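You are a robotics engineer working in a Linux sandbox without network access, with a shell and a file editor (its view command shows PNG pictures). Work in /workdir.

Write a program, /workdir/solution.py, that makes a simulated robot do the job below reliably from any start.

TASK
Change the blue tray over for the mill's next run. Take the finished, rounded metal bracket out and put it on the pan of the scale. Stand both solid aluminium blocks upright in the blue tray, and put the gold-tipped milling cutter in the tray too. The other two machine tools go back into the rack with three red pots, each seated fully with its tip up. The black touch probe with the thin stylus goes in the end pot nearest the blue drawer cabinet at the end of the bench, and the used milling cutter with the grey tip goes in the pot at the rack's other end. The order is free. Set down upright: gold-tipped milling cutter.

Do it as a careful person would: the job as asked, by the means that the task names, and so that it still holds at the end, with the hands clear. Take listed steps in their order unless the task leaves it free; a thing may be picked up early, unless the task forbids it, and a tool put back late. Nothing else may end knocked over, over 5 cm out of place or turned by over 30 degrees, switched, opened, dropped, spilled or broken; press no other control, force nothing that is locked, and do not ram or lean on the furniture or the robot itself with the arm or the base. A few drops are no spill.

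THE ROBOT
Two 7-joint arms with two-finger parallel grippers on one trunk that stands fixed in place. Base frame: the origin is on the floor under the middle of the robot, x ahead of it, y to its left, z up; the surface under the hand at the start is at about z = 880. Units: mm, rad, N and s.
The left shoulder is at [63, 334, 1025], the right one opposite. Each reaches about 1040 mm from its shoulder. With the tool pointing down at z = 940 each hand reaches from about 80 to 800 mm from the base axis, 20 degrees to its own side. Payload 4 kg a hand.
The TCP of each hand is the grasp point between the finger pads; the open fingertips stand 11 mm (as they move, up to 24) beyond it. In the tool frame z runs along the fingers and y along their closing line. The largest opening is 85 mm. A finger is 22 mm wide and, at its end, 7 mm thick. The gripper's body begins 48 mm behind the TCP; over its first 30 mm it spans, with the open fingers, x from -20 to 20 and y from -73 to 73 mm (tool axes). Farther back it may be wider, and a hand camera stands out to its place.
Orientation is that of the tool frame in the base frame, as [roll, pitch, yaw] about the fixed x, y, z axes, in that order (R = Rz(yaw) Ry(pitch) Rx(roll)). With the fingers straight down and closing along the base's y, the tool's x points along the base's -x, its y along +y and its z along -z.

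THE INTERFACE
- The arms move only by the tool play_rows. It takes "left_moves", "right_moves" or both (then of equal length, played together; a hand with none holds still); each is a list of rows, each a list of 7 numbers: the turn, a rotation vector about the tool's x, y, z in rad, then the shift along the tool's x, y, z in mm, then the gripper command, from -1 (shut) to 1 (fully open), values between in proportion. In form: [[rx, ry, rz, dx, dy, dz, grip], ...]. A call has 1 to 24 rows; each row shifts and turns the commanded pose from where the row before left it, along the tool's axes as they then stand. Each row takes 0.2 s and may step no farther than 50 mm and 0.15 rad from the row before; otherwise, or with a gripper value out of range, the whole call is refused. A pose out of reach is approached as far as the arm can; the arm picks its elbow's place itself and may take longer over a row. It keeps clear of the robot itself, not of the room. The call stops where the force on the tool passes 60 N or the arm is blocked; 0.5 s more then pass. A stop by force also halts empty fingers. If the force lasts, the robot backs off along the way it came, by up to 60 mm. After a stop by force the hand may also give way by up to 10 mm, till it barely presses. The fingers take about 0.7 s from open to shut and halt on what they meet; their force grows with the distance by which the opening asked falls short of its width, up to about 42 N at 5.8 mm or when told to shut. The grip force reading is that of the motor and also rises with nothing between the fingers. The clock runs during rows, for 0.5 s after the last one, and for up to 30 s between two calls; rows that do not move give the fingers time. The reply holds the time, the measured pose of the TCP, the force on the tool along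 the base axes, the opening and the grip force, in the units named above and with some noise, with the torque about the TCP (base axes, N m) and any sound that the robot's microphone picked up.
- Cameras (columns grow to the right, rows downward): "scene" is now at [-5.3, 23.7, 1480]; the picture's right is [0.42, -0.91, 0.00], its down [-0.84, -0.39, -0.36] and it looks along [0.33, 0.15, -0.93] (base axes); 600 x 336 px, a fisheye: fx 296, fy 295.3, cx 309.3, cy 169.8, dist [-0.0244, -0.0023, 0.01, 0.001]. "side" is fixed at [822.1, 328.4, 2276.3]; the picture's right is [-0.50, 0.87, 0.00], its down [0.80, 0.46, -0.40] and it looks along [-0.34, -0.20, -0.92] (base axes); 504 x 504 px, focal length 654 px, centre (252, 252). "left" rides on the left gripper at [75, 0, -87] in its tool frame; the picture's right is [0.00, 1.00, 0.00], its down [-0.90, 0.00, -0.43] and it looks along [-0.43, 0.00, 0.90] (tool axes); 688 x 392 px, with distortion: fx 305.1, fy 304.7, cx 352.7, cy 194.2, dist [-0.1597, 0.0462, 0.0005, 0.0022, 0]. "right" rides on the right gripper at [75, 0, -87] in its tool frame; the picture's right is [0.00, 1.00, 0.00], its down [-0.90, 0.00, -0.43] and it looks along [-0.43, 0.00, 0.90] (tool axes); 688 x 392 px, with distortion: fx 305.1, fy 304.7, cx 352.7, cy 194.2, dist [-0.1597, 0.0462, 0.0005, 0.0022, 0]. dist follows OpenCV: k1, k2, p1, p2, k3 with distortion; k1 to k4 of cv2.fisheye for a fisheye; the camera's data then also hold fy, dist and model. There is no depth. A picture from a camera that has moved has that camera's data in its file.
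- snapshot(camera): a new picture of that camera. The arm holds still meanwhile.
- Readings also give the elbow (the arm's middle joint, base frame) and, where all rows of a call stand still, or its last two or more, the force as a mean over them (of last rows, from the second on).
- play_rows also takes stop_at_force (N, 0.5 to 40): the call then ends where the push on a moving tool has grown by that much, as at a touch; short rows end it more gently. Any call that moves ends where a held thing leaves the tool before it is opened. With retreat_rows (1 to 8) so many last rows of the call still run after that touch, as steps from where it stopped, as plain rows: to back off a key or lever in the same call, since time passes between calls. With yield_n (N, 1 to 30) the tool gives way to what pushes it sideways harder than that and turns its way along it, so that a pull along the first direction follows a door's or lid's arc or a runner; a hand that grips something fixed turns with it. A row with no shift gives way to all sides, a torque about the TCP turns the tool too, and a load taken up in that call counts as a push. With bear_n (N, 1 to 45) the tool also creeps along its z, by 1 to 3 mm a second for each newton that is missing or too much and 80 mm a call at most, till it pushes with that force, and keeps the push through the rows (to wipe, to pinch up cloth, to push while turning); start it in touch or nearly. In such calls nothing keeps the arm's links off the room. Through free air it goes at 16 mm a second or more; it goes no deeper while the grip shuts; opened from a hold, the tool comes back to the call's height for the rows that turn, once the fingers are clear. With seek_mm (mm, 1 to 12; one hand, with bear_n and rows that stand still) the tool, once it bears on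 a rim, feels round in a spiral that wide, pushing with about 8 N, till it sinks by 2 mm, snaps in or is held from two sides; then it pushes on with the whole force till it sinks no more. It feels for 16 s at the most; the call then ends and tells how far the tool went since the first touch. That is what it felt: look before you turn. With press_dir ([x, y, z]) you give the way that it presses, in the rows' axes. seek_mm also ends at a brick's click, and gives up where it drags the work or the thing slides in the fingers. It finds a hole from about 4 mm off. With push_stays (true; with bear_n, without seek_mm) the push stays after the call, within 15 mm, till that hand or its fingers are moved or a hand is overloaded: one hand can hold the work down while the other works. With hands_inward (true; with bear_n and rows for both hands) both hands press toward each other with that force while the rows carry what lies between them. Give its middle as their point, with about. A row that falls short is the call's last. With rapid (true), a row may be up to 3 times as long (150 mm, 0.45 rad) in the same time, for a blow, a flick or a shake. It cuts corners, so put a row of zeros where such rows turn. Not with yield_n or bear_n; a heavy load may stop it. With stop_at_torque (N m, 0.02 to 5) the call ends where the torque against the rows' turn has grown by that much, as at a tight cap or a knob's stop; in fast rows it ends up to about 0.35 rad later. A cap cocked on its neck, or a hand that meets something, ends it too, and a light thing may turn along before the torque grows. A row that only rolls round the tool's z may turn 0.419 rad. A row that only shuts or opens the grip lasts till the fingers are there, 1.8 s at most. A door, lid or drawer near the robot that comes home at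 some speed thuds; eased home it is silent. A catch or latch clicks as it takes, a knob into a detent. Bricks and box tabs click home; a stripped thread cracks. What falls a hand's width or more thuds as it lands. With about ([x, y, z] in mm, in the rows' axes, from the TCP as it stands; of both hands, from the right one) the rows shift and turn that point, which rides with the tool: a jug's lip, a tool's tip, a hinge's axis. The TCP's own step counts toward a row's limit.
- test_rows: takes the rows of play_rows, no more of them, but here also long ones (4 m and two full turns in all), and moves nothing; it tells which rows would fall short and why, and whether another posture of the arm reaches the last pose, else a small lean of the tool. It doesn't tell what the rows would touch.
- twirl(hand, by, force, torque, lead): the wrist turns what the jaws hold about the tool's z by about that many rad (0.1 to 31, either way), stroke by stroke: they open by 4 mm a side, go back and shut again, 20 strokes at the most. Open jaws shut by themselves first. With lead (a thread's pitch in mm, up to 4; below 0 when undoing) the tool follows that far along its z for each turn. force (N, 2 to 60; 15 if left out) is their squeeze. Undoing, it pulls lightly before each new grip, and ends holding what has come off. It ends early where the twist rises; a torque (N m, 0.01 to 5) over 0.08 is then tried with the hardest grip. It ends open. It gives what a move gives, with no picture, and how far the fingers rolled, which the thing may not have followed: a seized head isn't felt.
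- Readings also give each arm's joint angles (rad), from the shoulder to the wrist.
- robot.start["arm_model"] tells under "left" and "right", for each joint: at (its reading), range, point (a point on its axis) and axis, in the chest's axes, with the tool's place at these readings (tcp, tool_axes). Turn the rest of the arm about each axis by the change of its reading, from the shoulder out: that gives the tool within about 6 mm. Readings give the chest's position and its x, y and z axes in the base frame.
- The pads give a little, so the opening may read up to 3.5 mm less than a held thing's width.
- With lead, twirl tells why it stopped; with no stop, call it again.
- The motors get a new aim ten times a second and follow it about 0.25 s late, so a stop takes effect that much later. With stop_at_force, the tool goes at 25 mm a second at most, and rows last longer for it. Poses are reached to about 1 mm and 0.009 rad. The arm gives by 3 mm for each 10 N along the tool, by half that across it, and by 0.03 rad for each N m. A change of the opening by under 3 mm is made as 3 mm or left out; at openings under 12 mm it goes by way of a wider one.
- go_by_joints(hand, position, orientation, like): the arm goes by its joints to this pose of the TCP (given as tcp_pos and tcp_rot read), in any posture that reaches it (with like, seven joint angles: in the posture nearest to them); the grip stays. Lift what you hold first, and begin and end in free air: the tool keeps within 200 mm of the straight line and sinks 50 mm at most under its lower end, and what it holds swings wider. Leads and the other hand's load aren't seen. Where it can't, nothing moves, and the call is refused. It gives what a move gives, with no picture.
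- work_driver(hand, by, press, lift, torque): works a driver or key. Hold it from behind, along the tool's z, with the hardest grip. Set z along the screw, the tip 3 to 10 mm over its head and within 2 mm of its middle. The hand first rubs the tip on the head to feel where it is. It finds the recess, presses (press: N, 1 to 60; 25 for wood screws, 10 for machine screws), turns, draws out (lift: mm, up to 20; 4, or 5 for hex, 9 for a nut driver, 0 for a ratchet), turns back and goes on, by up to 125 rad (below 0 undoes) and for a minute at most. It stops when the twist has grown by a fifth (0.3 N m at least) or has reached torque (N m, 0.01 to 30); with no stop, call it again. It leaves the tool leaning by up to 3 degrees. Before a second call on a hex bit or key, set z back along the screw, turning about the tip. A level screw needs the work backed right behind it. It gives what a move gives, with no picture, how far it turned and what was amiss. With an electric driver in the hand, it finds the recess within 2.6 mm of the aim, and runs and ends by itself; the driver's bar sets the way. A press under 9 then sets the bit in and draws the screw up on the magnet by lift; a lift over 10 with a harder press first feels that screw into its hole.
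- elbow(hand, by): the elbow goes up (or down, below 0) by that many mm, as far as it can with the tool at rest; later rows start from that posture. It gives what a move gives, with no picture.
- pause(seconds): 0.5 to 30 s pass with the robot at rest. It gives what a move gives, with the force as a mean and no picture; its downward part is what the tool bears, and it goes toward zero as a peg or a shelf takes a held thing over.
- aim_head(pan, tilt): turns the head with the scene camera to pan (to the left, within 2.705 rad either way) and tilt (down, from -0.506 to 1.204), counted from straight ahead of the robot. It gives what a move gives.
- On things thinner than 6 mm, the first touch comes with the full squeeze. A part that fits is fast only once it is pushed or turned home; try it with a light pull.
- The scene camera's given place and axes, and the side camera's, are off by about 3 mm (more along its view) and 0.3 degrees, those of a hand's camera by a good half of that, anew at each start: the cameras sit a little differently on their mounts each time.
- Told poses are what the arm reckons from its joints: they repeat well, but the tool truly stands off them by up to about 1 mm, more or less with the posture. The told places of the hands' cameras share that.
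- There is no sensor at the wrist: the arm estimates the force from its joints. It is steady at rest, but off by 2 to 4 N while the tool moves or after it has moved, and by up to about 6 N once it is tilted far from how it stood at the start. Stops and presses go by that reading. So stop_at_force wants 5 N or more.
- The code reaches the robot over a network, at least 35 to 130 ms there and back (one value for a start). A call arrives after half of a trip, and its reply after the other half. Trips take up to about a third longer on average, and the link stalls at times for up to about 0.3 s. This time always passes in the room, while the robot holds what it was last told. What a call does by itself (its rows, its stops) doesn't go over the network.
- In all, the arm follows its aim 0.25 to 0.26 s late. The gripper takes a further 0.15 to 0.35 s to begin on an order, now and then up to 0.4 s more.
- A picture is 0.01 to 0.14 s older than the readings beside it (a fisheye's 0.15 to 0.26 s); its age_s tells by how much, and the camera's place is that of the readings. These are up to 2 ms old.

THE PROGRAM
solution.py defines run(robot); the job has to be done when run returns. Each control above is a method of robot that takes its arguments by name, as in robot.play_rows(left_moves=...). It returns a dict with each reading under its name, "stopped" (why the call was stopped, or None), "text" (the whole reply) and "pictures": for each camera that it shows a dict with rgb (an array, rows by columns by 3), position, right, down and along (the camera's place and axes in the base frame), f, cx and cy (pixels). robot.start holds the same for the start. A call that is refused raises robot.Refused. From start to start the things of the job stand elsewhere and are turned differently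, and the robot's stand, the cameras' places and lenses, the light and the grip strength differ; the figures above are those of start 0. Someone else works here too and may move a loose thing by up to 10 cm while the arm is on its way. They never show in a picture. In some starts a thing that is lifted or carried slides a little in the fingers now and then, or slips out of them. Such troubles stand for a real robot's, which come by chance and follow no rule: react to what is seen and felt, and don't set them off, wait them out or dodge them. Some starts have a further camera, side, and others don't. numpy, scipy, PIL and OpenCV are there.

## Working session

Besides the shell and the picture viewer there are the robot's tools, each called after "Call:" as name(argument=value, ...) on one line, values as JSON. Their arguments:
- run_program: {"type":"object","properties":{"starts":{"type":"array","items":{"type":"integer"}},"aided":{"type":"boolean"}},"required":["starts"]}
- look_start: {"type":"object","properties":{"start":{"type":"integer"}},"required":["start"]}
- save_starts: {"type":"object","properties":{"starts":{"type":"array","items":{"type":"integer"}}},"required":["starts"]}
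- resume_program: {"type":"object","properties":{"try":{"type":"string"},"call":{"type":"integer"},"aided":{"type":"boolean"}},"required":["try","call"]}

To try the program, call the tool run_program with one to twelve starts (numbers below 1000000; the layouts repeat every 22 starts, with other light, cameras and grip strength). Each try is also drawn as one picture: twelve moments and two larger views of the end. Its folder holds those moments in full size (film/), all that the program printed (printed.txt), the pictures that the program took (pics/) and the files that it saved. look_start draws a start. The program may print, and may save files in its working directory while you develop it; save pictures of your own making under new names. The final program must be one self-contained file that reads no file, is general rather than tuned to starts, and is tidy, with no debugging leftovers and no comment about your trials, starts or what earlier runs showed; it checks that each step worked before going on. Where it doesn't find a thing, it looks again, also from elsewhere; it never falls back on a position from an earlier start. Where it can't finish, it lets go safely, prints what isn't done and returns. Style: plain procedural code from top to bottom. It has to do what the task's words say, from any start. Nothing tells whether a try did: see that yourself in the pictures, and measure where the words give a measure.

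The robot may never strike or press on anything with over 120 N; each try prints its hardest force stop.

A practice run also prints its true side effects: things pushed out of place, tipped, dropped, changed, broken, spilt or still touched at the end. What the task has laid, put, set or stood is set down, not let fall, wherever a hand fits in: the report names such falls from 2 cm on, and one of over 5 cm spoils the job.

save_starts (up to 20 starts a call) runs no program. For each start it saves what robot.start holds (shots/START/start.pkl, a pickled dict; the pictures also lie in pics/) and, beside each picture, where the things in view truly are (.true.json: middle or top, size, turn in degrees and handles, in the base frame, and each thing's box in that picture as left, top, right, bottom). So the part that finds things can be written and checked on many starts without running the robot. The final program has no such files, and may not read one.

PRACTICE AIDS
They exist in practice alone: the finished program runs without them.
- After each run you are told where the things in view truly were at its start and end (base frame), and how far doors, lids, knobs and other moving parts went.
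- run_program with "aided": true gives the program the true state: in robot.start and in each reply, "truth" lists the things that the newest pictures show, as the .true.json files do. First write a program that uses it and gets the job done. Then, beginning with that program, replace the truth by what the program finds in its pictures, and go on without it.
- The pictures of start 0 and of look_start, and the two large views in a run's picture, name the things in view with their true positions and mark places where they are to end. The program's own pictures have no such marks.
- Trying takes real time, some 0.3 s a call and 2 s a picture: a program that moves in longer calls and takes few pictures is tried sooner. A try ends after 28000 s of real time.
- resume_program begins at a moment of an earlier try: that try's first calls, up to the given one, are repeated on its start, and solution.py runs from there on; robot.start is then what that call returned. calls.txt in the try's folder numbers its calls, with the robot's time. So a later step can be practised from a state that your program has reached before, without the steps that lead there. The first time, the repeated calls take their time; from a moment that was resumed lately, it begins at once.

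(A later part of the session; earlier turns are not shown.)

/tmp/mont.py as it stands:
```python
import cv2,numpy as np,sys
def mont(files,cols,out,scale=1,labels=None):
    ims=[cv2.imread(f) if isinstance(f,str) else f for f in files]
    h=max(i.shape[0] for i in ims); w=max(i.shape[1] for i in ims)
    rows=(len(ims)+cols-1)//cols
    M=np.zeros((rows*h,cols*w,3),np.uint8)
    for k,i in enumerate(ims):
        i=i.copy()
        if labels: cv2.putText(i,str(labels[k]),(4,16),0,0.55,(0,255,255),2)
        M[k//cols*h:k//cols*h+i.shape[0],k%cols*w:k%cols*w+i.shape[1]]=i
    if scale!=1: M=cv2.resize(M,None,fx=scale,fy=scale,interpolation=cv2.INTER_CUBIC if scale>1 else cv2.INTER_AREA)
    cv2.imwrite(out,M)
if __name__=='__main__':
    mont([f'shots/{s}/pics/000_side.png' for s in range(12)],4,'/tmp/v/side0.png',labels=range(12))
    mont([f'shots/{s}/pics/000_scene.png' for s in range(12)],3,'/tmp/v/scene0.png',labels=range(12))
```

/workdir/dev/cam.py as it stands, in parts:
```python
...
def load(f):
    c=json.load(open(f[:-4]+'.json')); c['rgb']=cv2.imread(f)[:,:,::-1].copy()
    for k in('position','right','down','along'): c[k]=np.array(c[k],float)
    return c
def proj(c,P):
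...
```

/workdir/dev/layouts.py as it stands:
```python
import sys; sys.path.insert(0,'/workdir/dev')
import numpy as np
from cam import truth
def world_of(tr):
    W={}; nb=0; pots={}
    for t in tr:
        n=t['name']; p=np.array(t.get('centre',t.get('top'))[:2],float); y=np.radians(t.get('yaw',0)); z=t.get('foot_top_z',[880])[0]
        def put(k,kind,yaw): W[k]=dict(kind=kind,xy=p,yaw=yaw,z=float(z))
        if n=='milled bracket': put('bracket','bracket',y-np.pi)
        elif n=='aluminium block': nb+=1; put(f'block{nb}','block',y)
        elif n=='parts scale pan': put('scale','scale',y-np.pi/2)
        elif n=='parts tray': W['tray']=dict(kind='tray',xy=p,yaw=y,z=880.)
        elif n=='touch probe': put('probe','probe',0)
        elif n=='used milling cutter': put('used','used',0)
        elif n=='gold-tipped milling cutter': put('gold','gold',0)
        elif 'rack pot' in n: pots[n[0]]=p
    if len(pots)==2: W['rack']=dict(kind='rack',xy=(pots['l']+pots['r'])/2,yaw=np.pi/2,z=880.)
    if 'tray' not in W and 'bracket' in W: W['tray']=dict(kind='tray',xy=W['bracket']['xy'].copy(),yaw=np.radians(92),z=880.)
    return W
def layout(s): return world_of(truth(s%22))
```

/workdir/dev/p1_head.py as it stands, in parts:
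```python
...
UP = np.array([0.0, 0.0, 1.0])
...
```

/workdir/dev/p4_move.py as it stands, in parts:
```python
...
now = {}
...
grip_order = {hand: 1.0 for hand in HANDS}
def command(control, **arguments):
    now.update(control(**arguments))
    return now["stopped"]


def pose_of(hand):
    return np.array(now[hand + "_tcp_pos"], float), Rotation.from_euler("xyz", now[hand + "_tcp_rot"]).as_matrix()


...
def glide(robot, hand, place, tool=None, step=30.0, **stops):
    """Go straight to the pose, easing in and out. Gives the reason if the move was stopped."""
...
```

View /tmp/v/a.png

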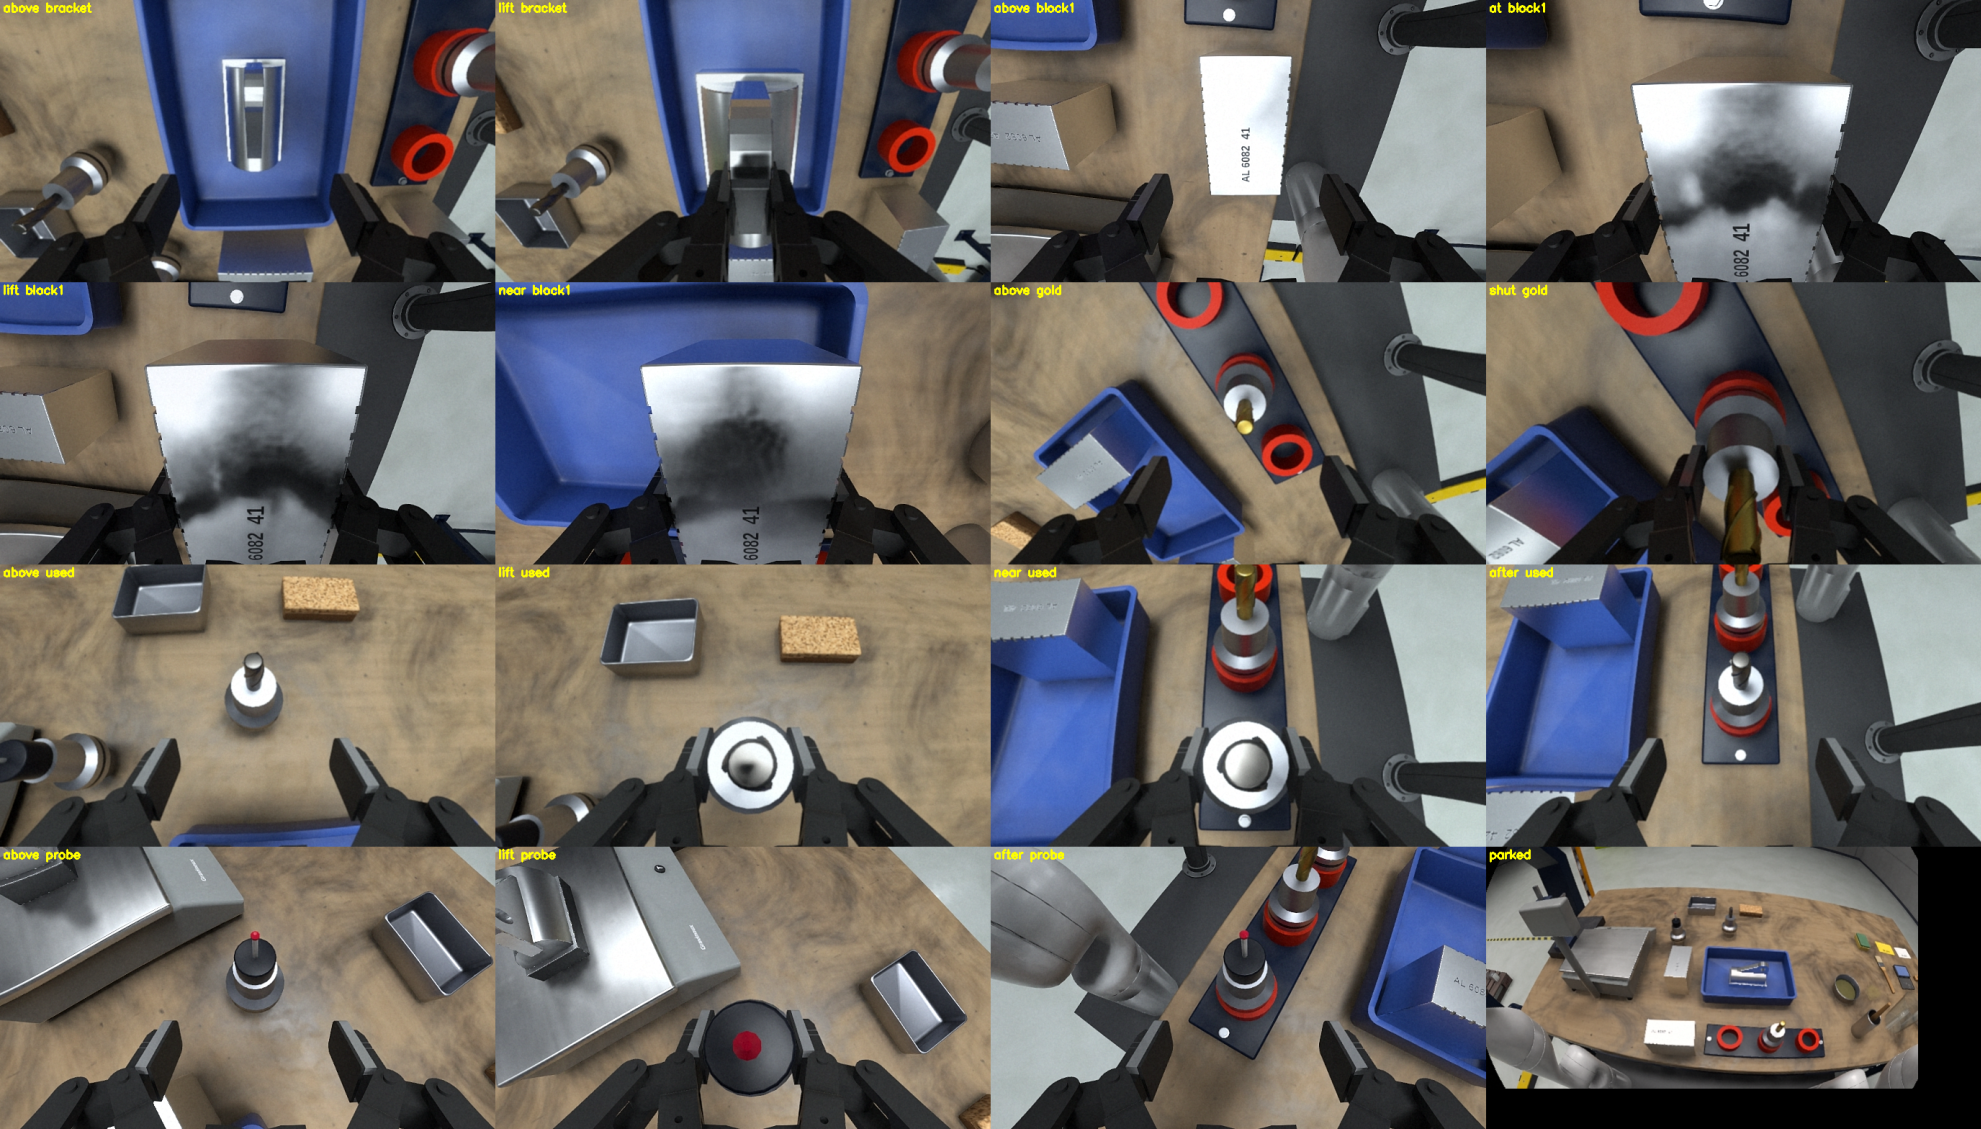

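```bash
cd /workdir/dev; awk '$2>303 && $2<307' ../runs/006_start1/calls.txt; cat > ex3.py <<'E'

np.set_printoptions(precision=1, suppress=True, linewidth=200)
def log(*a): print(*a)
def st(h,tag): print('  ',tag,round(now['time']),pose_of(h)[0],'F',now[h+'_force'],'w',now[h+'_gripper_width'],(now['stopped'] or '')[:110])
def run(robot):
    now.update(robot.start); h='right'; grip_order[h]=-1
    p,R=pose_of(h); p=np.array([240.2,-270,1020])
    for off in [(1.5,0),(0,2),(-3,0),(0,-3),(3,3),(-5,0)]:
        glide(robot,h,p+[*off,0],R,step=10); glide(robot,h,p+[*off,0],R)
        glide(robot,h,p+[*off,-52],R,step=2.5,stop_at_force=8); st(h,f'{off} down')
        if 'left' in (now['stopped'] or ''): return
        if pose_of(h)[0][2]>990:
            command(robot.play_rows,right_moves=[[0,0,0,0,0,0,-1]]*3,bear_n=10,seek_mm=7,press_dir=(-UP@R).tolist()); st(h,'   seek')
            print([l for l in now['text'].split('\n') if not l.startswith(('left_','right_','chest','head','time','right j','truth'))])
        glide(robot,h,np.r_[pose_of(h)[0][:2],1020],None,step=8)
        print([(t['centre'],t['tilt']) for t in robot.snapshot(camera=h)['truth'] if 'probe' in t['name']],pose_of(h)[0])
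E
cat p1_head.py p2_plan.py p4_move.py ex3.py > ../solution.py
```

```text
165 303.7 s play_rows
166 303.8 s snapshot
167 305.8 s play_rows
168 305.9 s snapshot
```

Call:
resume_program(try="006_start1", call=168, aided=true)

```text
start 1: the program ran to its end; ended at 414 s after 36 calls; force stops 0; side effects: probe is still touched; picture: runs/010_start1/film.png
truly, at the start (base frame, mm): milled bracket middle [470.0, -83.0, 932.0], turned 90.0 degrees; parts scale pan top [480.0, 447.0, 985.0], turned 90.0 degrees; aluminium block middle [214.0, 128.0, 930.0], turned -85.0 degrees; parts tray top [470.0, -83.0, 884.0], turned 92.0 degrees; aluminium block middle [456.0, 148.0, 930.0], turned 0.0 degrees; used milling cutter middle [704.0, -9.0, 951.0], turned 100.0 degrees; right tool rack pot top [240.0, -30.0, 892.0], turned 90.0 degrees; touch probe middle [634.0, 192.0, 958.0], turned 151.0 degrees; left tool rack pot top [240.0, -270.0, 892.0], turned 90.0 degrees; gold-tipped milling cutter middle [240.0, -150.0, 964.0], turned 90.0 degrees; parts tray middle [470.0, -83.0, 910.0], turned 92.0 degrees; parts scale middle [500.0, 447.0, 1090.0], turned 90.0 degrees; oil brush middle [280.0, -500.0, 979.0], turned 90.0 degrees
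truly, at the end (base frame, mm): milled bracket middle [480.0, 448.0, 1033.0], turned 90.0 degrees; parts scale pan top [480.0, 447.0, 985.0], turned 90.0 degrees; aluminium block middle [472.0, -173.0, 934.0], turned 2.0 degrees; parts tray top [469.0, -84.0, 884.0], turned 92.0 degrees; aluminium block middle [454.0, 106.0, 930.0], turned 2.0 degrees; used milling cutter middle [651.0, 133.0, 906.0], turned 113.0 degrees; right tool rack pot top [240.0, -30.0, 892.0], turned 90.0 degrees; touch probe middle [234.0, -277.0, 1003.0], turned -149.0 degrees; left tool rack pot top [240.0, -270.0, 892.0], turned 90.0 degrees; gold-tipped milling cutter middle [457.0, -85.0, 955.0], turned 87.0 degrees; oil brush middle [280.0, -500.0, 979.0], turned 90.0 degrees; brush pot middle [280.0, -500.0, 935.0], turned 90.0 degrees; parts tray middle [469.0, -84.0, 910.0], turned 92.0 degrees; oil dish middle [450.0, -480.0, 898.0], turned 90.0 degrees
truly, parts that move: parts scale tare button slides from 0 (shut) to 2 (open) mm: -0 at the start, -0 to -0 on the way, -0 at the end
nk and bears again, or is held from two sides; the commanded pose is now t
['the right tool went since the first touch: [-4.4, 3.3, -31.0]', 'stops so far: 1', 'stopped in row 3 (right hand): it sank and bears again, or is held from two sides; the commanded pose is now the measured one']
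[([240.0, -273.0, 1006.0], 1)] [ 237.4 -267.6 1020. ]
   (0, 2) down 321 [ 240.1 -268.  1016.1] F [-0.5, 1.4, -5.0] w 40.9 stopped in row 4 (right hand): the force on the tool changed by as much as was asked; the commanded pose now l
      seek 327 [ 237.  -266.4  985.2] F [1.7, 1.8, -5.1] w 40.9 stopped in row 3 (right hand): it sank and bears again, or is held from two sides; the commanded pose is now t
['the right tool went since the first touch: [-3.2, 0.8, -30.6]', 'stops so far: 1', 'stopped in row 3 (right hand): it sank and bears again, or is held from two sides; the commanded pose is now the measured one']
[([240.0, -272.0, 1005.0], 0)] [ 237.3 -266.2 1019.6]
   (-3, 0) down 332 [ 237.6 -270.4 1016. ] F [-1.3, 0.6, -6.9] w 40.9 stopped in row 4 (right hand): the force on the tool changed by as much as was asked; the commanded pose now l
      seek 350 [ 241.7 -272.7 1016.3] F [1.9, 4.0, -0.3] w 40.9 
['the right tool went since the first touch: [4.7, -3.1, 0.6]', 'stops so far: 1']
[([243.0, -279.0, 1004.0], 1)] [ 240.3 -273.  1018. ]
   (0, -3) down 354 [ 239.3 -274.1 1016.4] F [0.1, 0.8, -6.8] w 40.9 stopped in row 4 (right hand): the force on the tool changed by as much as was asked; the commanded pose now l
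      seek 371 [ 238.7 -278.6 1016.4] F [4.3, 1.0, -0.9] w 40.9 
['the right tool went since the first touch: [-0.6, -5.3, 0.0]', 'stops so far: 1']
[([241.0, -284.0, 1004.0], 1)] [ 237.2 -277.9 1017.8]
   (3, 3) down 375 [ 243.  -267.7 1016.6] F [-0.4, 1.5, -7.5] w 40.9 stopped in row 4 (right hand): the force on the tool changed by as much as was asked; the commanded pose now l
      seek 392 [ 236.8 -264.7 1017.6] F [-0.6, -0.4, -4.2] w 40.0 
['the right tool went since the first touch: [-5.6, 2.7, 1.3]', 'stops so far: 1']
[([242.0, -274.0, 1003.0], 6)] [ 237.3 -265.2 1019.2]
   (-5, 0) down 396 [ 234.7 -270.3 1018.8] F [0.0, 0.8, -7.1] w 40.0 stopped in row 3 (right hand): the force on the tool changed by as much as was asked; the commanded pose now l
      seek 413 [ 228.8 -268.1 1020. ] F [-0.5, -2.5, -0.2] w 40.0 
['the right tool went since the first touch: [-5.8, 2.1, 1.0]', 'stops so far: 1']
[([234.0, -277.0, 1003.0], 6)] [ 229.  -268.1 1019.9]
```

```bash
cd /workdir/dev; cat > /tmp/g5.py <<'E'
import sys; sys.path.insert(0,'/workdir/dev')
from cam import *
from layouts import layout
import numpy as np
def prep(c):
    L=np.log(cv2.GaussianBlur(c['rgb'].astype(np.float32),(0,0),0.7)+20)
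    gx=cv2.Sobel(L,-1,1,0)/8; gy=cv2.Sobel(L,-1,0,1)/8
    a=(gx*gx).sum(2);b=(gy*gy).sum(2);d=2*(gx*gy).sum(2)
    n=cv2.dilate(a+b,np.ones((5,5)))+0.04**2
    return np.dstack([(a-b)/n,d/n]).astype(np.float32)
def sc(c,T,P,D):
    q=proj(c,P); t=proj(c,P+D)-q; ang=2*np.arctan2(t[...,0],-t[...,1])
    sh=q.shape[:-1]; q=q.reshape(-1,sh[-1],2).astype(np.float32)
    v=cv2.remap(T,q[...,0],q[...,1],cv2.INTER_LINEAR).reshape(*sh,2)
    return (v[...,0]*np.cos(ang)+v[...,1]*np.sin(ang)).mean(-1)
Rr,Zz=np.meshgrid(np.arange(0,45,.5),np.arange(160,-5,-.5))
H={k:0 for k in('used','probe','gold','pot')}; N=dict(H)
U,Z2=np.meshgrid(np.arange(-30,15,.5),np.arange(160,-5,-.5))
G={k:0 for k in('tray','bracket','scale')}
for s in range(40):
    W=layout(s)
    for cam in('left','right'):
        c=load(f'/workdir/shots/{s}/pics/000_{cam}.png'); T=prep(c)
        for k in H:
            xy=W[k]['xy'] if k!='pot' else W['rack']['xy']+[0,120]
            z=W[k]['z'] if k!='pot' else 880
            q=proj(c,[*xy,z+70])
            if not(30<q[0]<660 and 25<q[1]<340) or (q[1]>230 and abs(q[0]-352)>85): continue
            a0=np.arctan2(*(c['position'][:2]-xy)[::-1]); a=a0+np.linspace(-1.7,1.7,24) if k!='pot' else np.linspace(0,6.28,24)
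            P=np.stack([xy[0]+Rr[...,None]*np.cos(a),xy[1]+Rr[...,None]*np.sin(a),z+Zz[...,None]+0*a],-1)
            H[k]=H[k]+sc(c,T,P,np.stack([-np.sin(a),np.cos(a),0*a],-1)); N[k]+=1
        for k,(hx,hy) in dict(tray=(150,100),bracket=(64,34.5),scale=(115,153)).items():
            t=W[k]; R=np.array([[np.cos(t['yaw']),-np.sin(t['yaw']),0],[np.sin(t['yaw']),np.cos(t['yaw']),0],[0,0,1]])
            l=np.linspace(-.8,.8,6); o=np.ones(6)
            b=np.r_[np.c_[hx*l,hy*o],np.c_[hx*l,-hy*o],np.c_[hx*o,hy*l],np.c_[-hx*o,hy*l]]; n=np.repeat([[0,1],[0,-1],[1,0],[-1,0]],6,0)
            P=np.concatenate([b+U[...,None,None]*n,(t['z']+Z2)[...,None,None]+np.zeros((24,1))],-1)@R.T+[*t['xy'],0]
            G[k]=G[k]+sc(c,T,P,np.c_[-n[:,1],n[:,0],0*n[:,0]]@R.T)
from scipy.ndimage import maximum_filter
ims=[]
for k,h in list(H.items())+list(G.items()):
    X=Rr if k in H else U; h=h/(N[k] if k in H else 80)
    m=np.argwhere((h==maximum_filter(h,7))&(h>0.4*h.max())); m=sorted(m,key=lambda i:-h[tuple(i)])[:7]
    print(k,N.get(k),[(float(X[tuple(i)]),float(Zz[tuple(i)]),round(float(h[tuple(i)]),2)) for i in m])
E
python3 /tmp/g5.py
```

```text
used 9 [(31.5, 52.0, 0.47), (32.0, 38.5, 0.44), (5.5, 95.5, 0.42), (25.5, 45.0, 0.39), (31.0, 0.0, 0.39), (19.0, 93.5, 0.37), (20.0, -2.5, 0.33)]
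probe 27 [(15.5, 95.5, 0.52), (31.5, 52.5, 0.43), (21.0, 60.0, 0.37), (16.0, 118.0, 0.36), (32.0, 39.0, 0.35), (26.0, 39.0, 0.31), (30.0, -1.5, 0.31)]
gold 41 [(36.0, 0.0, 0.54), (36.5, 32.5, 0.41), (32.0, 54.0, 0.41), (32.0, 45.5, 0.4), (33.0, 34.5, 0.4), (32.0, 40.5, 0.4), (36.0, 37.5, 0.39)]
pot 45 [(36.5, 45.0, 0.46), (23.5, 45.0, 0.46), (37.5, 18.5, 0.34), (18.0, 26.0, 0.31), (29.0, 58.5, 0.31), (41.0, 32.0, 0.3), (22.0, 17.5, 0.29)]
tray None [(4.5, 59.5, 0.42), (-2.5, 0.5, 0.39), (-10.0, 11.0, 0.36), (-8.0, 8.0, 0.36), (-3.0, 58.5, 0.36), (2.5, 54.5, 0.35), (0.5, 64.5, 0.31)]
bracket None [(1.0, 21.5, 0.23), (-1.0, 29.5, 0.2), (3.0, -2.0, 0.19), (14.5, 53.5, 0.18), (8.5, 65.0, 0.18), (14.5, 58.5, 0.18), (7.5, 7.0, 0.18)]
scale None [(4.5, 106.0, 0.15), (2.5, 99.5, 0.14), (7.5, 103.5, 0.13), (6.0, 95.5, 0.11), (1.0, 88.0, 0.11), (0.0, 83.5, 0.11), (-2.0, 79.5, 0.11)]
```

```bash
cd /workdir; ls; ls dev; wc -l dev/*.py; cat dev/p1_head.py
```

```text
dev
pics
runs
shots
solution.py
start0
aid1.py
base0.py
cam.py
ex1.py
ex2.py
ex3.py
kin.py
layouts.py
p1_head.py
p2_plan.py
p4_move.py
   67 dev/aid1.py
   26 dev/base0.py
   37 dev/cam.py
   18 dev/ex1.py
   25 dev/ex2.py
   16 dev/ex3.py
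   21 dev/kin.py
   20 dev/layouts.py
   58 dev/p1_head.py
  319 dev/p2_plan.py
   67 dev/p4_move.py
  674 total
"""Change the blue tray over: bracket onto the scale, blocks and gold cutter into the tray, other tools into the rack.

Lengths are in mm, angles in rad, places in the base frame. A thing is a dict: kind, xy, yaw and z (of its foot).
"""
import cv2
import numpy as np
from scipy.spatial.transform import Rotation

HANDS = ("left", "right")
UP = np.array([0.0, 0.0, 1.0])
BENCH = 880.0
TRAY_FLOOR = BENCH + 4
POT_FLOOR = BENCH + 13
POT_RIM = BENCH + 46
PAN = BENCH + 105
POT_PITCH = 120.0

# Bulk of each kind in its own axes: middle x, y, half length, half width, corner radius, bottom, top.
HOLDER = [(0, 0, 32, 32, 32, 0, 58), (0, 0, 22, 22, 22, 58, 96)]
BULK = {
    "scale": [(30, 0, 170, 160, 0, 0, 105), (-142, 0, 18, 20, 0, 0, 320), (-140, 0, 22, 95, 0, 310, 420)],
    "tray": [(0, 97, 150, 3, 0, 0, 60), (0, -97, 150, 3, 0, 0, 60),
             (147, 0, 3, 100, 0, 0, 60), (-147, 0, 3, 100, 0, 0, 60)],
    "rack": [(0, 0, 180, 48, 0, 0, 12), (0, 0, 157, 37, 37, 0, 46)],
    "bracket": [(0, 0, 64, 35, 0, 0, 50), (44, 0, 20, 9, 0, 0, 96), (12, 0, 14, 9, 0, 0, 78)],
    "block": [(0, 0, 65, 35, 0, 0, 100)],
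    "gold": HOLDER + [(0, 0, 8, 8, 8, 96, 142)],
    "used": HOLDER + [(0, 0, 8, 8, 8, 96, 142)],
    "probe": HOLDER + [(0, 0, 16, 16, 16, 96, 120), (0, 0, 3, 3, 3, 120, 156)],
}
TOOLS = ("gold", "used", "probe")
HEAD_MAST = (0, 0, 0, 55, 45, 30, 800, 1560)
CLUTTER_TOP = BENCH + 215

# Balls that cover the hand behind its fingers, in tool axes: x, y, z, radius.
HAND_BALLS = np.array([
    (0, 0, -68, 20), (0, 0, -108, 40), (0, 0, -145, 42), (0, 0, -185, 42), (0, 0, -225, 42), (0, 0, -268, 48),
    (80, 0, -92, 26), (64, 24, -136, 30), (64, -24, -136, 30), (-40, 0, -86, 20), (-40, 0, -112, 20),
    (0, 52, -80, 21), (0, -52, -80, 21)], float)

# Ways to take each kind: lean of the hand from straight down, grip point along the thing's x and over its foot.
GRIPS = {
    "block": [(0.0, 0, 78), (0.26, 0, 79), (0.52, 0, 81)],
    "bracket": [(0.0, 8, 77), (0.26, 8, 78), (0.52, 8, 79), (0.78, 8, 80)],
    "gold": [(0.0, 0, 100), (0.72, 0, 85), (0.95, 0, 84)],
    "used": [(0.0, 0, 100), (0.72, 0, 85), (0.95, 0, 84)],
    "probe": [(0.0, 0, 121), (0.72, 0, 85), (0.95, 0, 84)],
}
STANDOFF = 105.0
LEAST_MARGIN = 8.0
VIA_SPREAD = np.array([0.3, 0.25, 0.3, 0.25, 0.2, 0.2, 0.1])
WEIGHT = {"block": 24.5, "bracket": 10.5, "gold": 9.0, "used": 9.0, "probe": 9.0}
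WIDTH = {"block": 70.0, "bracket": 16.0, "gold": 42.0, "used": 42.0, "probe": 42.0}

# Weights of the links in N: the joints that each lies between (7 is the TCP), how far along, and the weight.
LINK_WEIGHTS = [(1, 3, 0.24, 11.4), (1, 3, 0.78, 11.4), (3, 5, 0.24, 9.1), (3, 5, 0.87, 6.6),
                (5, 7, 0.15, 6.6), (5, 7, 0.44, 4.9), (5, 7, 0.68, 9.8)]
TORQUE_LIMITS = np.array([35.0, 35.0, 35.0, 35.0, 8.0, 8.0, 8.0])
```

```bash
cd /workdir; cat dev/p2_plan.py
```

```text
# ---------------------------------------------------------------- geometry

def turn_z(angle):
    return Rotation.from_rotvec(np.multiply.outer(angle, UP)).as_matrix()


def wrap(angle, period=2 * np.pi):
    return (angle + period / 2) % period - period / 2


def hand_axes(heading, lean=0.0):
    """Tool axes with the fingers leaning from straight down toward the heading and the camera on that side."""
    return turn_z(heading) @ Rotation.from_rotvec([0, -lean, 0]).as_matrix() @ np.diag([1.0, -1.0, -1.0])


def spot_on(thing, x, y=0.0):
    return thing["xy"] + turn_z(thing["yaw"])[:2, :2] @ [x, y]


def solids_of(things):
    """Upright rounded boxes, a row each: x, y, yaw, half length, half width, corner radius, bottom, top."""
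    return np.array([(*spot_on(t, x, y), t["yaw"], hx, hy, corner, t["z"] + low, t["z"] + top)
                     for t in things for x, y, hx, hy, corner, low, top in BULK[t["kind"]]]).reshape(-1, 8)


def flat_distance(points, solid):
    x, y, yaw, hx, hy, corner = solid[:6]
    dx, dy = points[..., 0] - x, points[..., 1] - y
    u = np.abs(dx * np.cos(yaw) + dy * np.sin(yaw)) - hx + corner
    v = np.abs(dy * np.cos(yaw) - dx * np.sin(yaw)) - hy + corner
    return np.hypot(np.maximum(u, 0), np.maximum(v, 0)) + np.minimum(np.maximum(u, v), 0) - corner


def distance(points, solids):
    nearest = np.full(points.shape[:-1], 500.0)
    for solid in solids:
        flat = flat_distance(points, solid)
        high = np.maximum(solid[6] - points[..., 2], points[..., 2] - solid[7])
        gap = np.hypot(np.maximum(flat, 0), np.maximum(high, 0)) + np.minimum(np.maximum(flat, high), 0)
        nearest = np.minimum(nearest, gap)
    return nearest


def skin(thing):
    """Points on the edges of a thing's bulk."""
    points = []
    for x, y, hx, hy, corner, low, top in BULK[thing["kind"]]:
        if corner:
            rim = [(hx * np.cos(a), hx * np.sin(a)) for a in np.arange(8) * np.pi / 4]
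        else:
            rim = [(hx * u, hy * v) for u in (-1, -0.5, 0, 0.5, 1) for v in (-1, 1)] + [(hx, 0), (-hx, 0)]
        points += [(*spot_on(thing, x + u, y + v), thing["z"] + z) for u, v in rim for z in (low, top)]
    return np.array(points)


# ---------------------------------------------------------------- arm model

def make_arm(start, hand):
    arm = {key: np.array(start["arm_model"][hand][key], float)
           for key in ("at", "range", "point", "axis", "tcp", "tool_axes")}
    arm["axis"] /= np.linalg.norm(arm["axis"], axis=1, keepdims=True)
    arm["cross"] = np.cross(np.eye(3), arm["axis"][:, None])
    arm["chest"] = np.array(start["chest position"], float)
    points, axes, tcp, tool = (part[0] for part in frames(arm, np.zeros((1, 7))))
    arm.update(shoulder=points[1], lengths=np.diff([*points[1::2, 2], tcp[2]]), signs=np.sign(axes[::2, 2]), rest=tool)
    return arm


def frames(arm, postures):
    """Joint points, joint axes, TCP and tool axes for each posture."""
    turn, shift = np.tile(np.eye(3), (len(postures), 1, 1)), arm["chest"]
    points, axes = [], []
    for angle, point, axis, cross in zip((postures - arm["at"]).T, arm["point"], arm["axis"], arm["cross"]):
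        points.append(turn @ point + shift)
        axes.append(turn @ axis)
        angle = angle[:, None, None]
        turn = turn @ (np.eye(3) + np.sin(angle) * cross + (1 - np.cos(angle)) * (cross @ cross))
        shift = points[-1] - turn @ point
    return np.stack(points, 1), np.stack(axes, 1), turn @ arm["tcp"] + shift, turn @ arm["tool_axes"].T


def settle(arm, postures, places, tools, rounds=2):
    """Least joint motion to the poses, as the arm makes it in rows. Gives the postures and the miss in mm."""
    for done in range(rounds + 1):
        points, axes, tcp, tool = frames(arm, postures)
        error = np.hstack([(places - tcp) / 300, np.cross(tool, tools, axis=1).sum(2) / 2])
        if done == rounds:
            return postures, np.linalg.norm(error, axis=1) * 300
        rates = np.concatenate([np.cross(axes, tcp[:, None] - points) / 300, axes], 2)
        pull = np.linalg.solve(rates.transpose(0, 2, 1) @ rates + 1e-3 * np.eye(6), error[..., None])
        postures = postures + np.clip((rates @ pull)[..., 0], -0.3, 0.3)


def joint_room(arm, postures):
    """How far the postures keep from the joints' ends and from a stretched elbow."""
    room = np.minimum(postures - arm["range"][:, 0], arm["range"][:, 1] - postures).min(-1)
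    return np.minimum(room, postures[..., 3] - 0.3)


def strain(arm, postures, weight):
    """The largest share of its holding torque that any joint needs with that weight in the hand."""
    points, axes, tcp, _ = frames(arm, postures)
    chain = np.concatenate([points, tcp[:, None]], 1)
    torques = np.zeros_like(postures)
    for first, last, share, newtons in LINK_WEIGHTS + [(5, 7, 1.0, weight)]:
        lever = (chain[:, first] + share * (chain[:, last] - chain[:, first]))[:, None] - points
        moment = newtons / 1000 * (lever[..., 0] * axes[..., 1] - lever[..., 1] * axes[..., 0])
        torques[:, :first + 2] += moment[:, :first + 2]
    return (np.abs(torques) / TORQUE_LIMITS).max(1)


def zyz(turns, flip):
    middle = flip * np.arccos(np.clip(turns[:, 2, 2], -1, 1))
    first = np.arctan2(flip * turns[:, 1, 2], flip * turns[:, 0, 2])
    return first, middle, np.arctan2(flip * turns[:, 2, 1], -flip * turns[:, 2, 0])


def postures_for(arm, places, tools, swivels=(-0.9, -0.6, -0.3, 0.0, 0.3, 0.6, 0.9)):
    """Postures that reach the poses, with the elbow swung from its top place. Gives the pose numbers and postures."""
    number, swivel, flip = (a.ravel() for a in np.meshgrid(np.arange(len(places)), swivels, (1, -1), indexing="ij"))
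    upper, fore, hand = arm["lengths"]
    reach = places[number] - hand * tools[number, :, 2] - arm["shoulder"]
    far = np.linalg.norm(reach, axis=1, keepdims=True)
    along = reach / far
    side = np.cross(UP, along)
    side /= np.linalg.norm(side, axis=1, keepdims=True) + 1e-9
    hinge = np.cos(swivel)[:, None] * side + np.sin(swivel)[:, None] * np.cross(along, side)
    rise = np.arccos(np.clip((upper ** 2 + far ** 2 - fore ** 2) / (2 * upper * far), -1, 1))
    bend = np.arccos(np.clip((far[:, 0] ** 2 - upper ** 2 - fore ** 2) / (2 * upper * fore), -1, 1))
    bone = np.cos(rise) * along + np.sin(rise) * np.cross(along, hinge)
    shoulder = np.stack([np.cross(hinge, bone), hinge, bone], 2)
    elbow = shoulder @ Rotation.from_rotvec(np.outer(bend, [0, 1, 0])).as_matrix()
    wrist = elbow.transpose(0, 2, 1) @ tools[number] @ arm["rest"].T
    postures = np.stack([*zyz(shoulder, flip), bend, *zyz(wrist, 1)], 1)
    postures[:, ::2] *= arm["signs"]
    postures, miss = settle(arm, postures, places[number], tools[number], 5)
    postures = wrap(postures)
    good = (miss < 0.5) & (joint_room(arm, postures) > 0.08)
    return number[good], postures[good]


def finger_balls(opening):
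    half, tip = opening / 2, 24 - 13 * (opening / 85) ** 3
    pads = [(x, half + 4, tip - back, 5) for x in (-7, 7) for back in (4, 18, 32)]
    balls = np.array(pads + [(0, half + 12, tip - 48, 17), (0, 0.6 * half + 28, tip - 70, 18)])
    return np.vstack([balls, balls * [1, -1, 1, 1]])


def link_balls(points):
    """Middles and radii of balls that cover the upper arm and the forearm."""
    middles = [points[:, 1] + t * (points[:, 3] - points[:, 1]) for t in np.linspace(0.25, 1, 6)]
    middles += [points[:, 3] + t * (points[:, 5] - points[:, 3]) for t in np.linspace(0.14, 1, 7)]
    return np.stack(middles, 1), np.array([52.0] * 5 + [62.0] + [50.0] * 6 + [56.0])


def carried(tcp, tool, points):
    return tcp[:, None] + points[..., :3] @ tool.transpose(0, 2, 1)


def arm_solids(arm, posture):
    points, _, tcp, tool = frames(arm, np.array([posture], float))
    links, radii = link_balls(points)
    balls = [*zip(links[0], radii), (arm["shoulder"], 65), (arm["shoulder"] - 90 * UP, 60)]
    balls += [(tcp[0] - back * tool[0, :, 2], radius) for back, radius in ((30, 65), (120, 90), (220, 45))]
    return np.array([(x, y, 0, r, r, r, z - r, z + r) for (x, y, z), r in balls])


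def clearance(arm, postures, solids, opening=85.0, target=()):
    """Free space round the arm in each posture. The fingers may touch the target, the rest may come near it."""
    points, _, tcp, tool = frames(arm, postures)
    links, radii = link_balls(points)
    over_clutter = np.where(links[..., 0] > arm["shoulder"][0] + 90, links[..., 2] - CLUTTER_TOP, 500.0)
    gap = (np.minimum(distance(links, solids), over_clutter) - radii).min(1)
    body, fingers = carried(tcp, tool, HAND_BALLS), finger_balls(opening)
    gap = np.minimum(gap, (np.minimum(distance(body, solids), distance(body, target) + 25) - HAND_BALLS[:, 3]).min(1))
    return np.minimum(gap, (distance(carried(tcp, tool, fingers), solids) - fingers[:, 3]).min(1) + 6)


# ---------------------------------------------------------------- planning

def sweep(arm, postures, places, tools, steps, solids, opening, target=(), shift=0.0, turn=0.0, load=None,
          weight=0.0):
    """Follow a straight shift with a turn about the vertical. Gives the end postures and the least margin in mm."""
    margin = np.full(len(postures), 100.0)
    for share in np.arange(1, steps + 1) / steps:
        place, tool = places + share * shift, turn_z(share * turn) @ tools
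        postures, miss = settle(arm, postures, place, tool)
        margin = np.minimum(margin, clearance(arm, postures, solids, opening, target))
        margin = np.minimum(margin, np.where(miss < 2, 200 * (joint_room(arm, postures) - 0.04), -100.0))
        margin = np.minimum(margin, LEAST_MARGIN + 200 * (1 - strain(arm, postures, weight)))
        if load is not None:
            margin = np.minimum(margin, distance(carried(place, tool, load), solids).min(1) + 8)
    return postures, margin


def grips_on(thing):
    """Poses of the hand that hold the thing, with the cost of each."""
    headings = np.arange(12) * np.pi / 6 if thing["kind"] in TOOLS else thing["yaw"] + np.array([0, np.pi])
    grips = [([*spot_on(thing, x), thing["z"] + z], hand_axes(heading, lean), 12 * lean)
             for lean, x, z in GRIPS[thing["kind"]] for heading in headings]
    return [np.array(part) for part in zip(*grips)]


def carry_level(thing, route, solids):
    """The lowest height for the thing's foot that passes over all low things beside the route."""
    line = np.vstack([np.linspace(a, b, 20) for a, b in zip(route, route[1:])])
    radius = 32 if thing["kind"] in TOOLS else 74
    tops = [s[7] for s in solids if s[7] < CLUTTER_TOP and flat_distance(line, s).min() < radius + 20]
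    return max(tops + [thing["z"]]) + 26


def routes_to(thing, goal, solids):
    """Ways for the thing to the goal: its corners, carrying height, turn about the vertical and cost."""
    middle, ahead = (thing["xy"] + goal["xy"]) / 2, goal["xy"] - thing["xy"]
    aside = np.array([-ahead[1], ahead[0]]) / max(np.linalg.norm(ahead), 1)
    turns = wrap(goal["yaw"] - thing["yaw"], goal["period"]) + goal["period"] * np.arange(-8, 9)
    routes = []
    for bow in (0, -110, 110):
        corner = middle + bow * aside
        level = max(carry_level(thing, [thing["xy"], corner, goal["xy"]], solids), goal["z"] + 26)
        cost = goal["cost"] + abs(bow) / 30 + (level - BENCH) / 40
        routes += [(*corner, *goal["xy"], level, goal["z"], turn, cost + 1.5 * abs(turn))
                   for turn in turns if abs(turn) < 3.3]
    return routes


def carry_margins(arm, postures, places, tools, ways, turns, thing, solids, opening):
    """The least margin of each carry: up, over by two legs with half of the turn in each, and down."""
    margins, alive = np.full(len(postures), 30.0), np.arange(len(postures))
    loads = (skin(thing) - places[:, None]) @ tools
    for leg, steps in enumerate((3, 10, 10, 3)):
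        across = leg in (1, 2)
        turn, width = turns[alive] / 2 * across, min(opening + 24 * (leg == 3), 85)
        postures, least = sweep(arm, postures, places, tools, steps, solids, width, (), ways[alive, leg] - places,
                                turn, loads[alive] if across else None, WEIGHT[thing["kind"]])
        margins[alive] = np.minimum(margins[alive], least)
        good = least > LEAST_MARGIN
        if not good.any():
            break
        alive, postures, tools = alive[good], postures[good], (turn_z(turn) @ tools)[good]
        places = ways[alive, leg]
    return margins


def best_carries(arm, postures, places, tools, costs, thing, goals, solids, opening):
    """Try the routes from each gripping posture, the cheapest first. Gives posture number, route and merit."""
    routes = np.array([route for goal in goals for route in routes_to(thing, goal, solids)])
    number, route = (a.ravel() for a in np.meshgrid(np.arange(len(postures)), np.arange(len(routes)), indexing="ij"))
    route, place, tool = routes[route], places[number], tools[number]
    feet = [np.c_[np.tile(thing["xy"], (len(route), 1)), route[:, 4]],
            route[:, [0, 1, 4]], route[:, [2, 3, 4]], route[:, [2, 3, 5]]]
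    turns = [turn_z(share * route[:, 6]) for share in (0, 0.5, 1, 1)]
    offset = (place - [*thing["xy"], thing["z"]])[..., None]
    ways = np.stack([foot + (turn @ offset)[..., 0] for foot, turn in zip(feet, turns)], 1)
    wrists = ways - arm["lengths"][2] * np.stack([(turn @ tool)[..., 2] for turn in turns], 1)
    span = np.linalg.norm(wrists - arm["shoulder"], axis=2)
    cost = costs[number] + route[:, 7]
    order = np.flatnonzero((span.max(1) < arm["lengths"][:2].sum() - 10) & (span.min(1) > 245))
    order, found = order[np.argsort(cost[order])], []
    for first in range(0, min(len(order), 12000), 400):
        some = order[first:first + 400]
        if found and (found[0][2] > 30 - cost[some[0]] or first >= 4000):
            break
        margins = carry_margins(arm, postures[number[some]], place[some], tool[some], ways[some], route[some, 6],
                                thing, solids, opening)
        found += [(number[i], route[i], margin - cost[i]) for i, margin in zip(some, margins) if margin > LEAST_MARGIN]
        found.sort(key=lambda carry: -carry[2])
    return found


def plan_transfer(arm, thing, goals, solids, opening):
    """Ways for one arm to take the thing to one of the goals, best first."""
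    places, tools, costs = grips_on(thing)
    back = STANDOFF * tools[:, :, 2]
    grip, above = postures_for(arm, places - back, tools)
    if not len(grip):
        return []
    holding, margin = sweep(arm, above, (places - back)[grip], tools[grip], 4, solids, 85.0, solids_of([thing]),
                            back[grip])
    good = margin > LEAST_MARGIN
    if not good.any():
        return []
    grip, above, holding = grip[good], above[good], holding[good]
    costs = costs[grip] + np.maximum(30 - margin[good], 0) + np.abs(above[:, [2, 4]]).sum(1)
    carries = best_carries(arm, holding, places[grip], tools[grip], costs, thing, goals, solids, opening)
    return [{"grip": grip[n], "posture": above[n], "route": route, "merit": merit} for n, route, merit in carries]


def joint_paths_margin(arm, paths, solids, opening, steps=14):
    """The least clearance of each path; a path is a row of postures with straight joint motion between them."""
    shares = (np.arange(1, steps + 1) / steps)[:, None]
    samples = paths[:, :-1, None] + shares * np.diff(paths, axis=1)[:, :, None]
    samples = samples.reshape(-1, 7)
    height = frames(arm, samples)[2][:, 2] - (BENCH + 110)
    return np.minimum(clearance(arm, samples, solids, opening), height).reshape(len(paths), -1).min(1)


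def plan_joint_path(arm, start, end, solids):
    """Postures that lead the open, empty hand from start to end with room to spare, or None."""
    wanted = min(45.0, *(clearance(arm, np.array([start, end]), solids) - 2))
    direct = np.array([[start, end]])
    if joint_paths_margin(arm, direct, solids, 85.0, 40)[0] >= wanted:
        return direct[0]
    random, best = np.random.default_rng(0), (min(LEAST_MARGIN, wanted), None)
    for shares in ([0.5], [0.3, 0.7], [0.15, 0.5, 0.85]):
        vias = start + np.outer(shares, end - start) + random.normal(size=(300, len(shares), 7)) * VIA_SPREAD
        vias[..., 3] -= 0.2
        vias[..., 5] += 0.2
        vias = np.clip(vias, arm["range"][:, 0] + 0.1, arm["range"][:, 1] - 0.1)
        paths = np.concatenate([np.tile(start, (300, 1, 1)), vias, np.tile(end, (300, 1, 1))], 1)
        margins = np.minimum(joint_paths_margin(arm, paths, solids, 85.0), wanted)
        pick = np.argmax(margins - 2 * np.abs(np.diff(paths, axis=1))[..., :6].sum((1, 2)))
        if margins[pick] >= best[0]:
            best = (margins[pick], paths[pick])
        if best[0] >= wanted - 5 and best[1] is not None:
            break
    return best[1]
```

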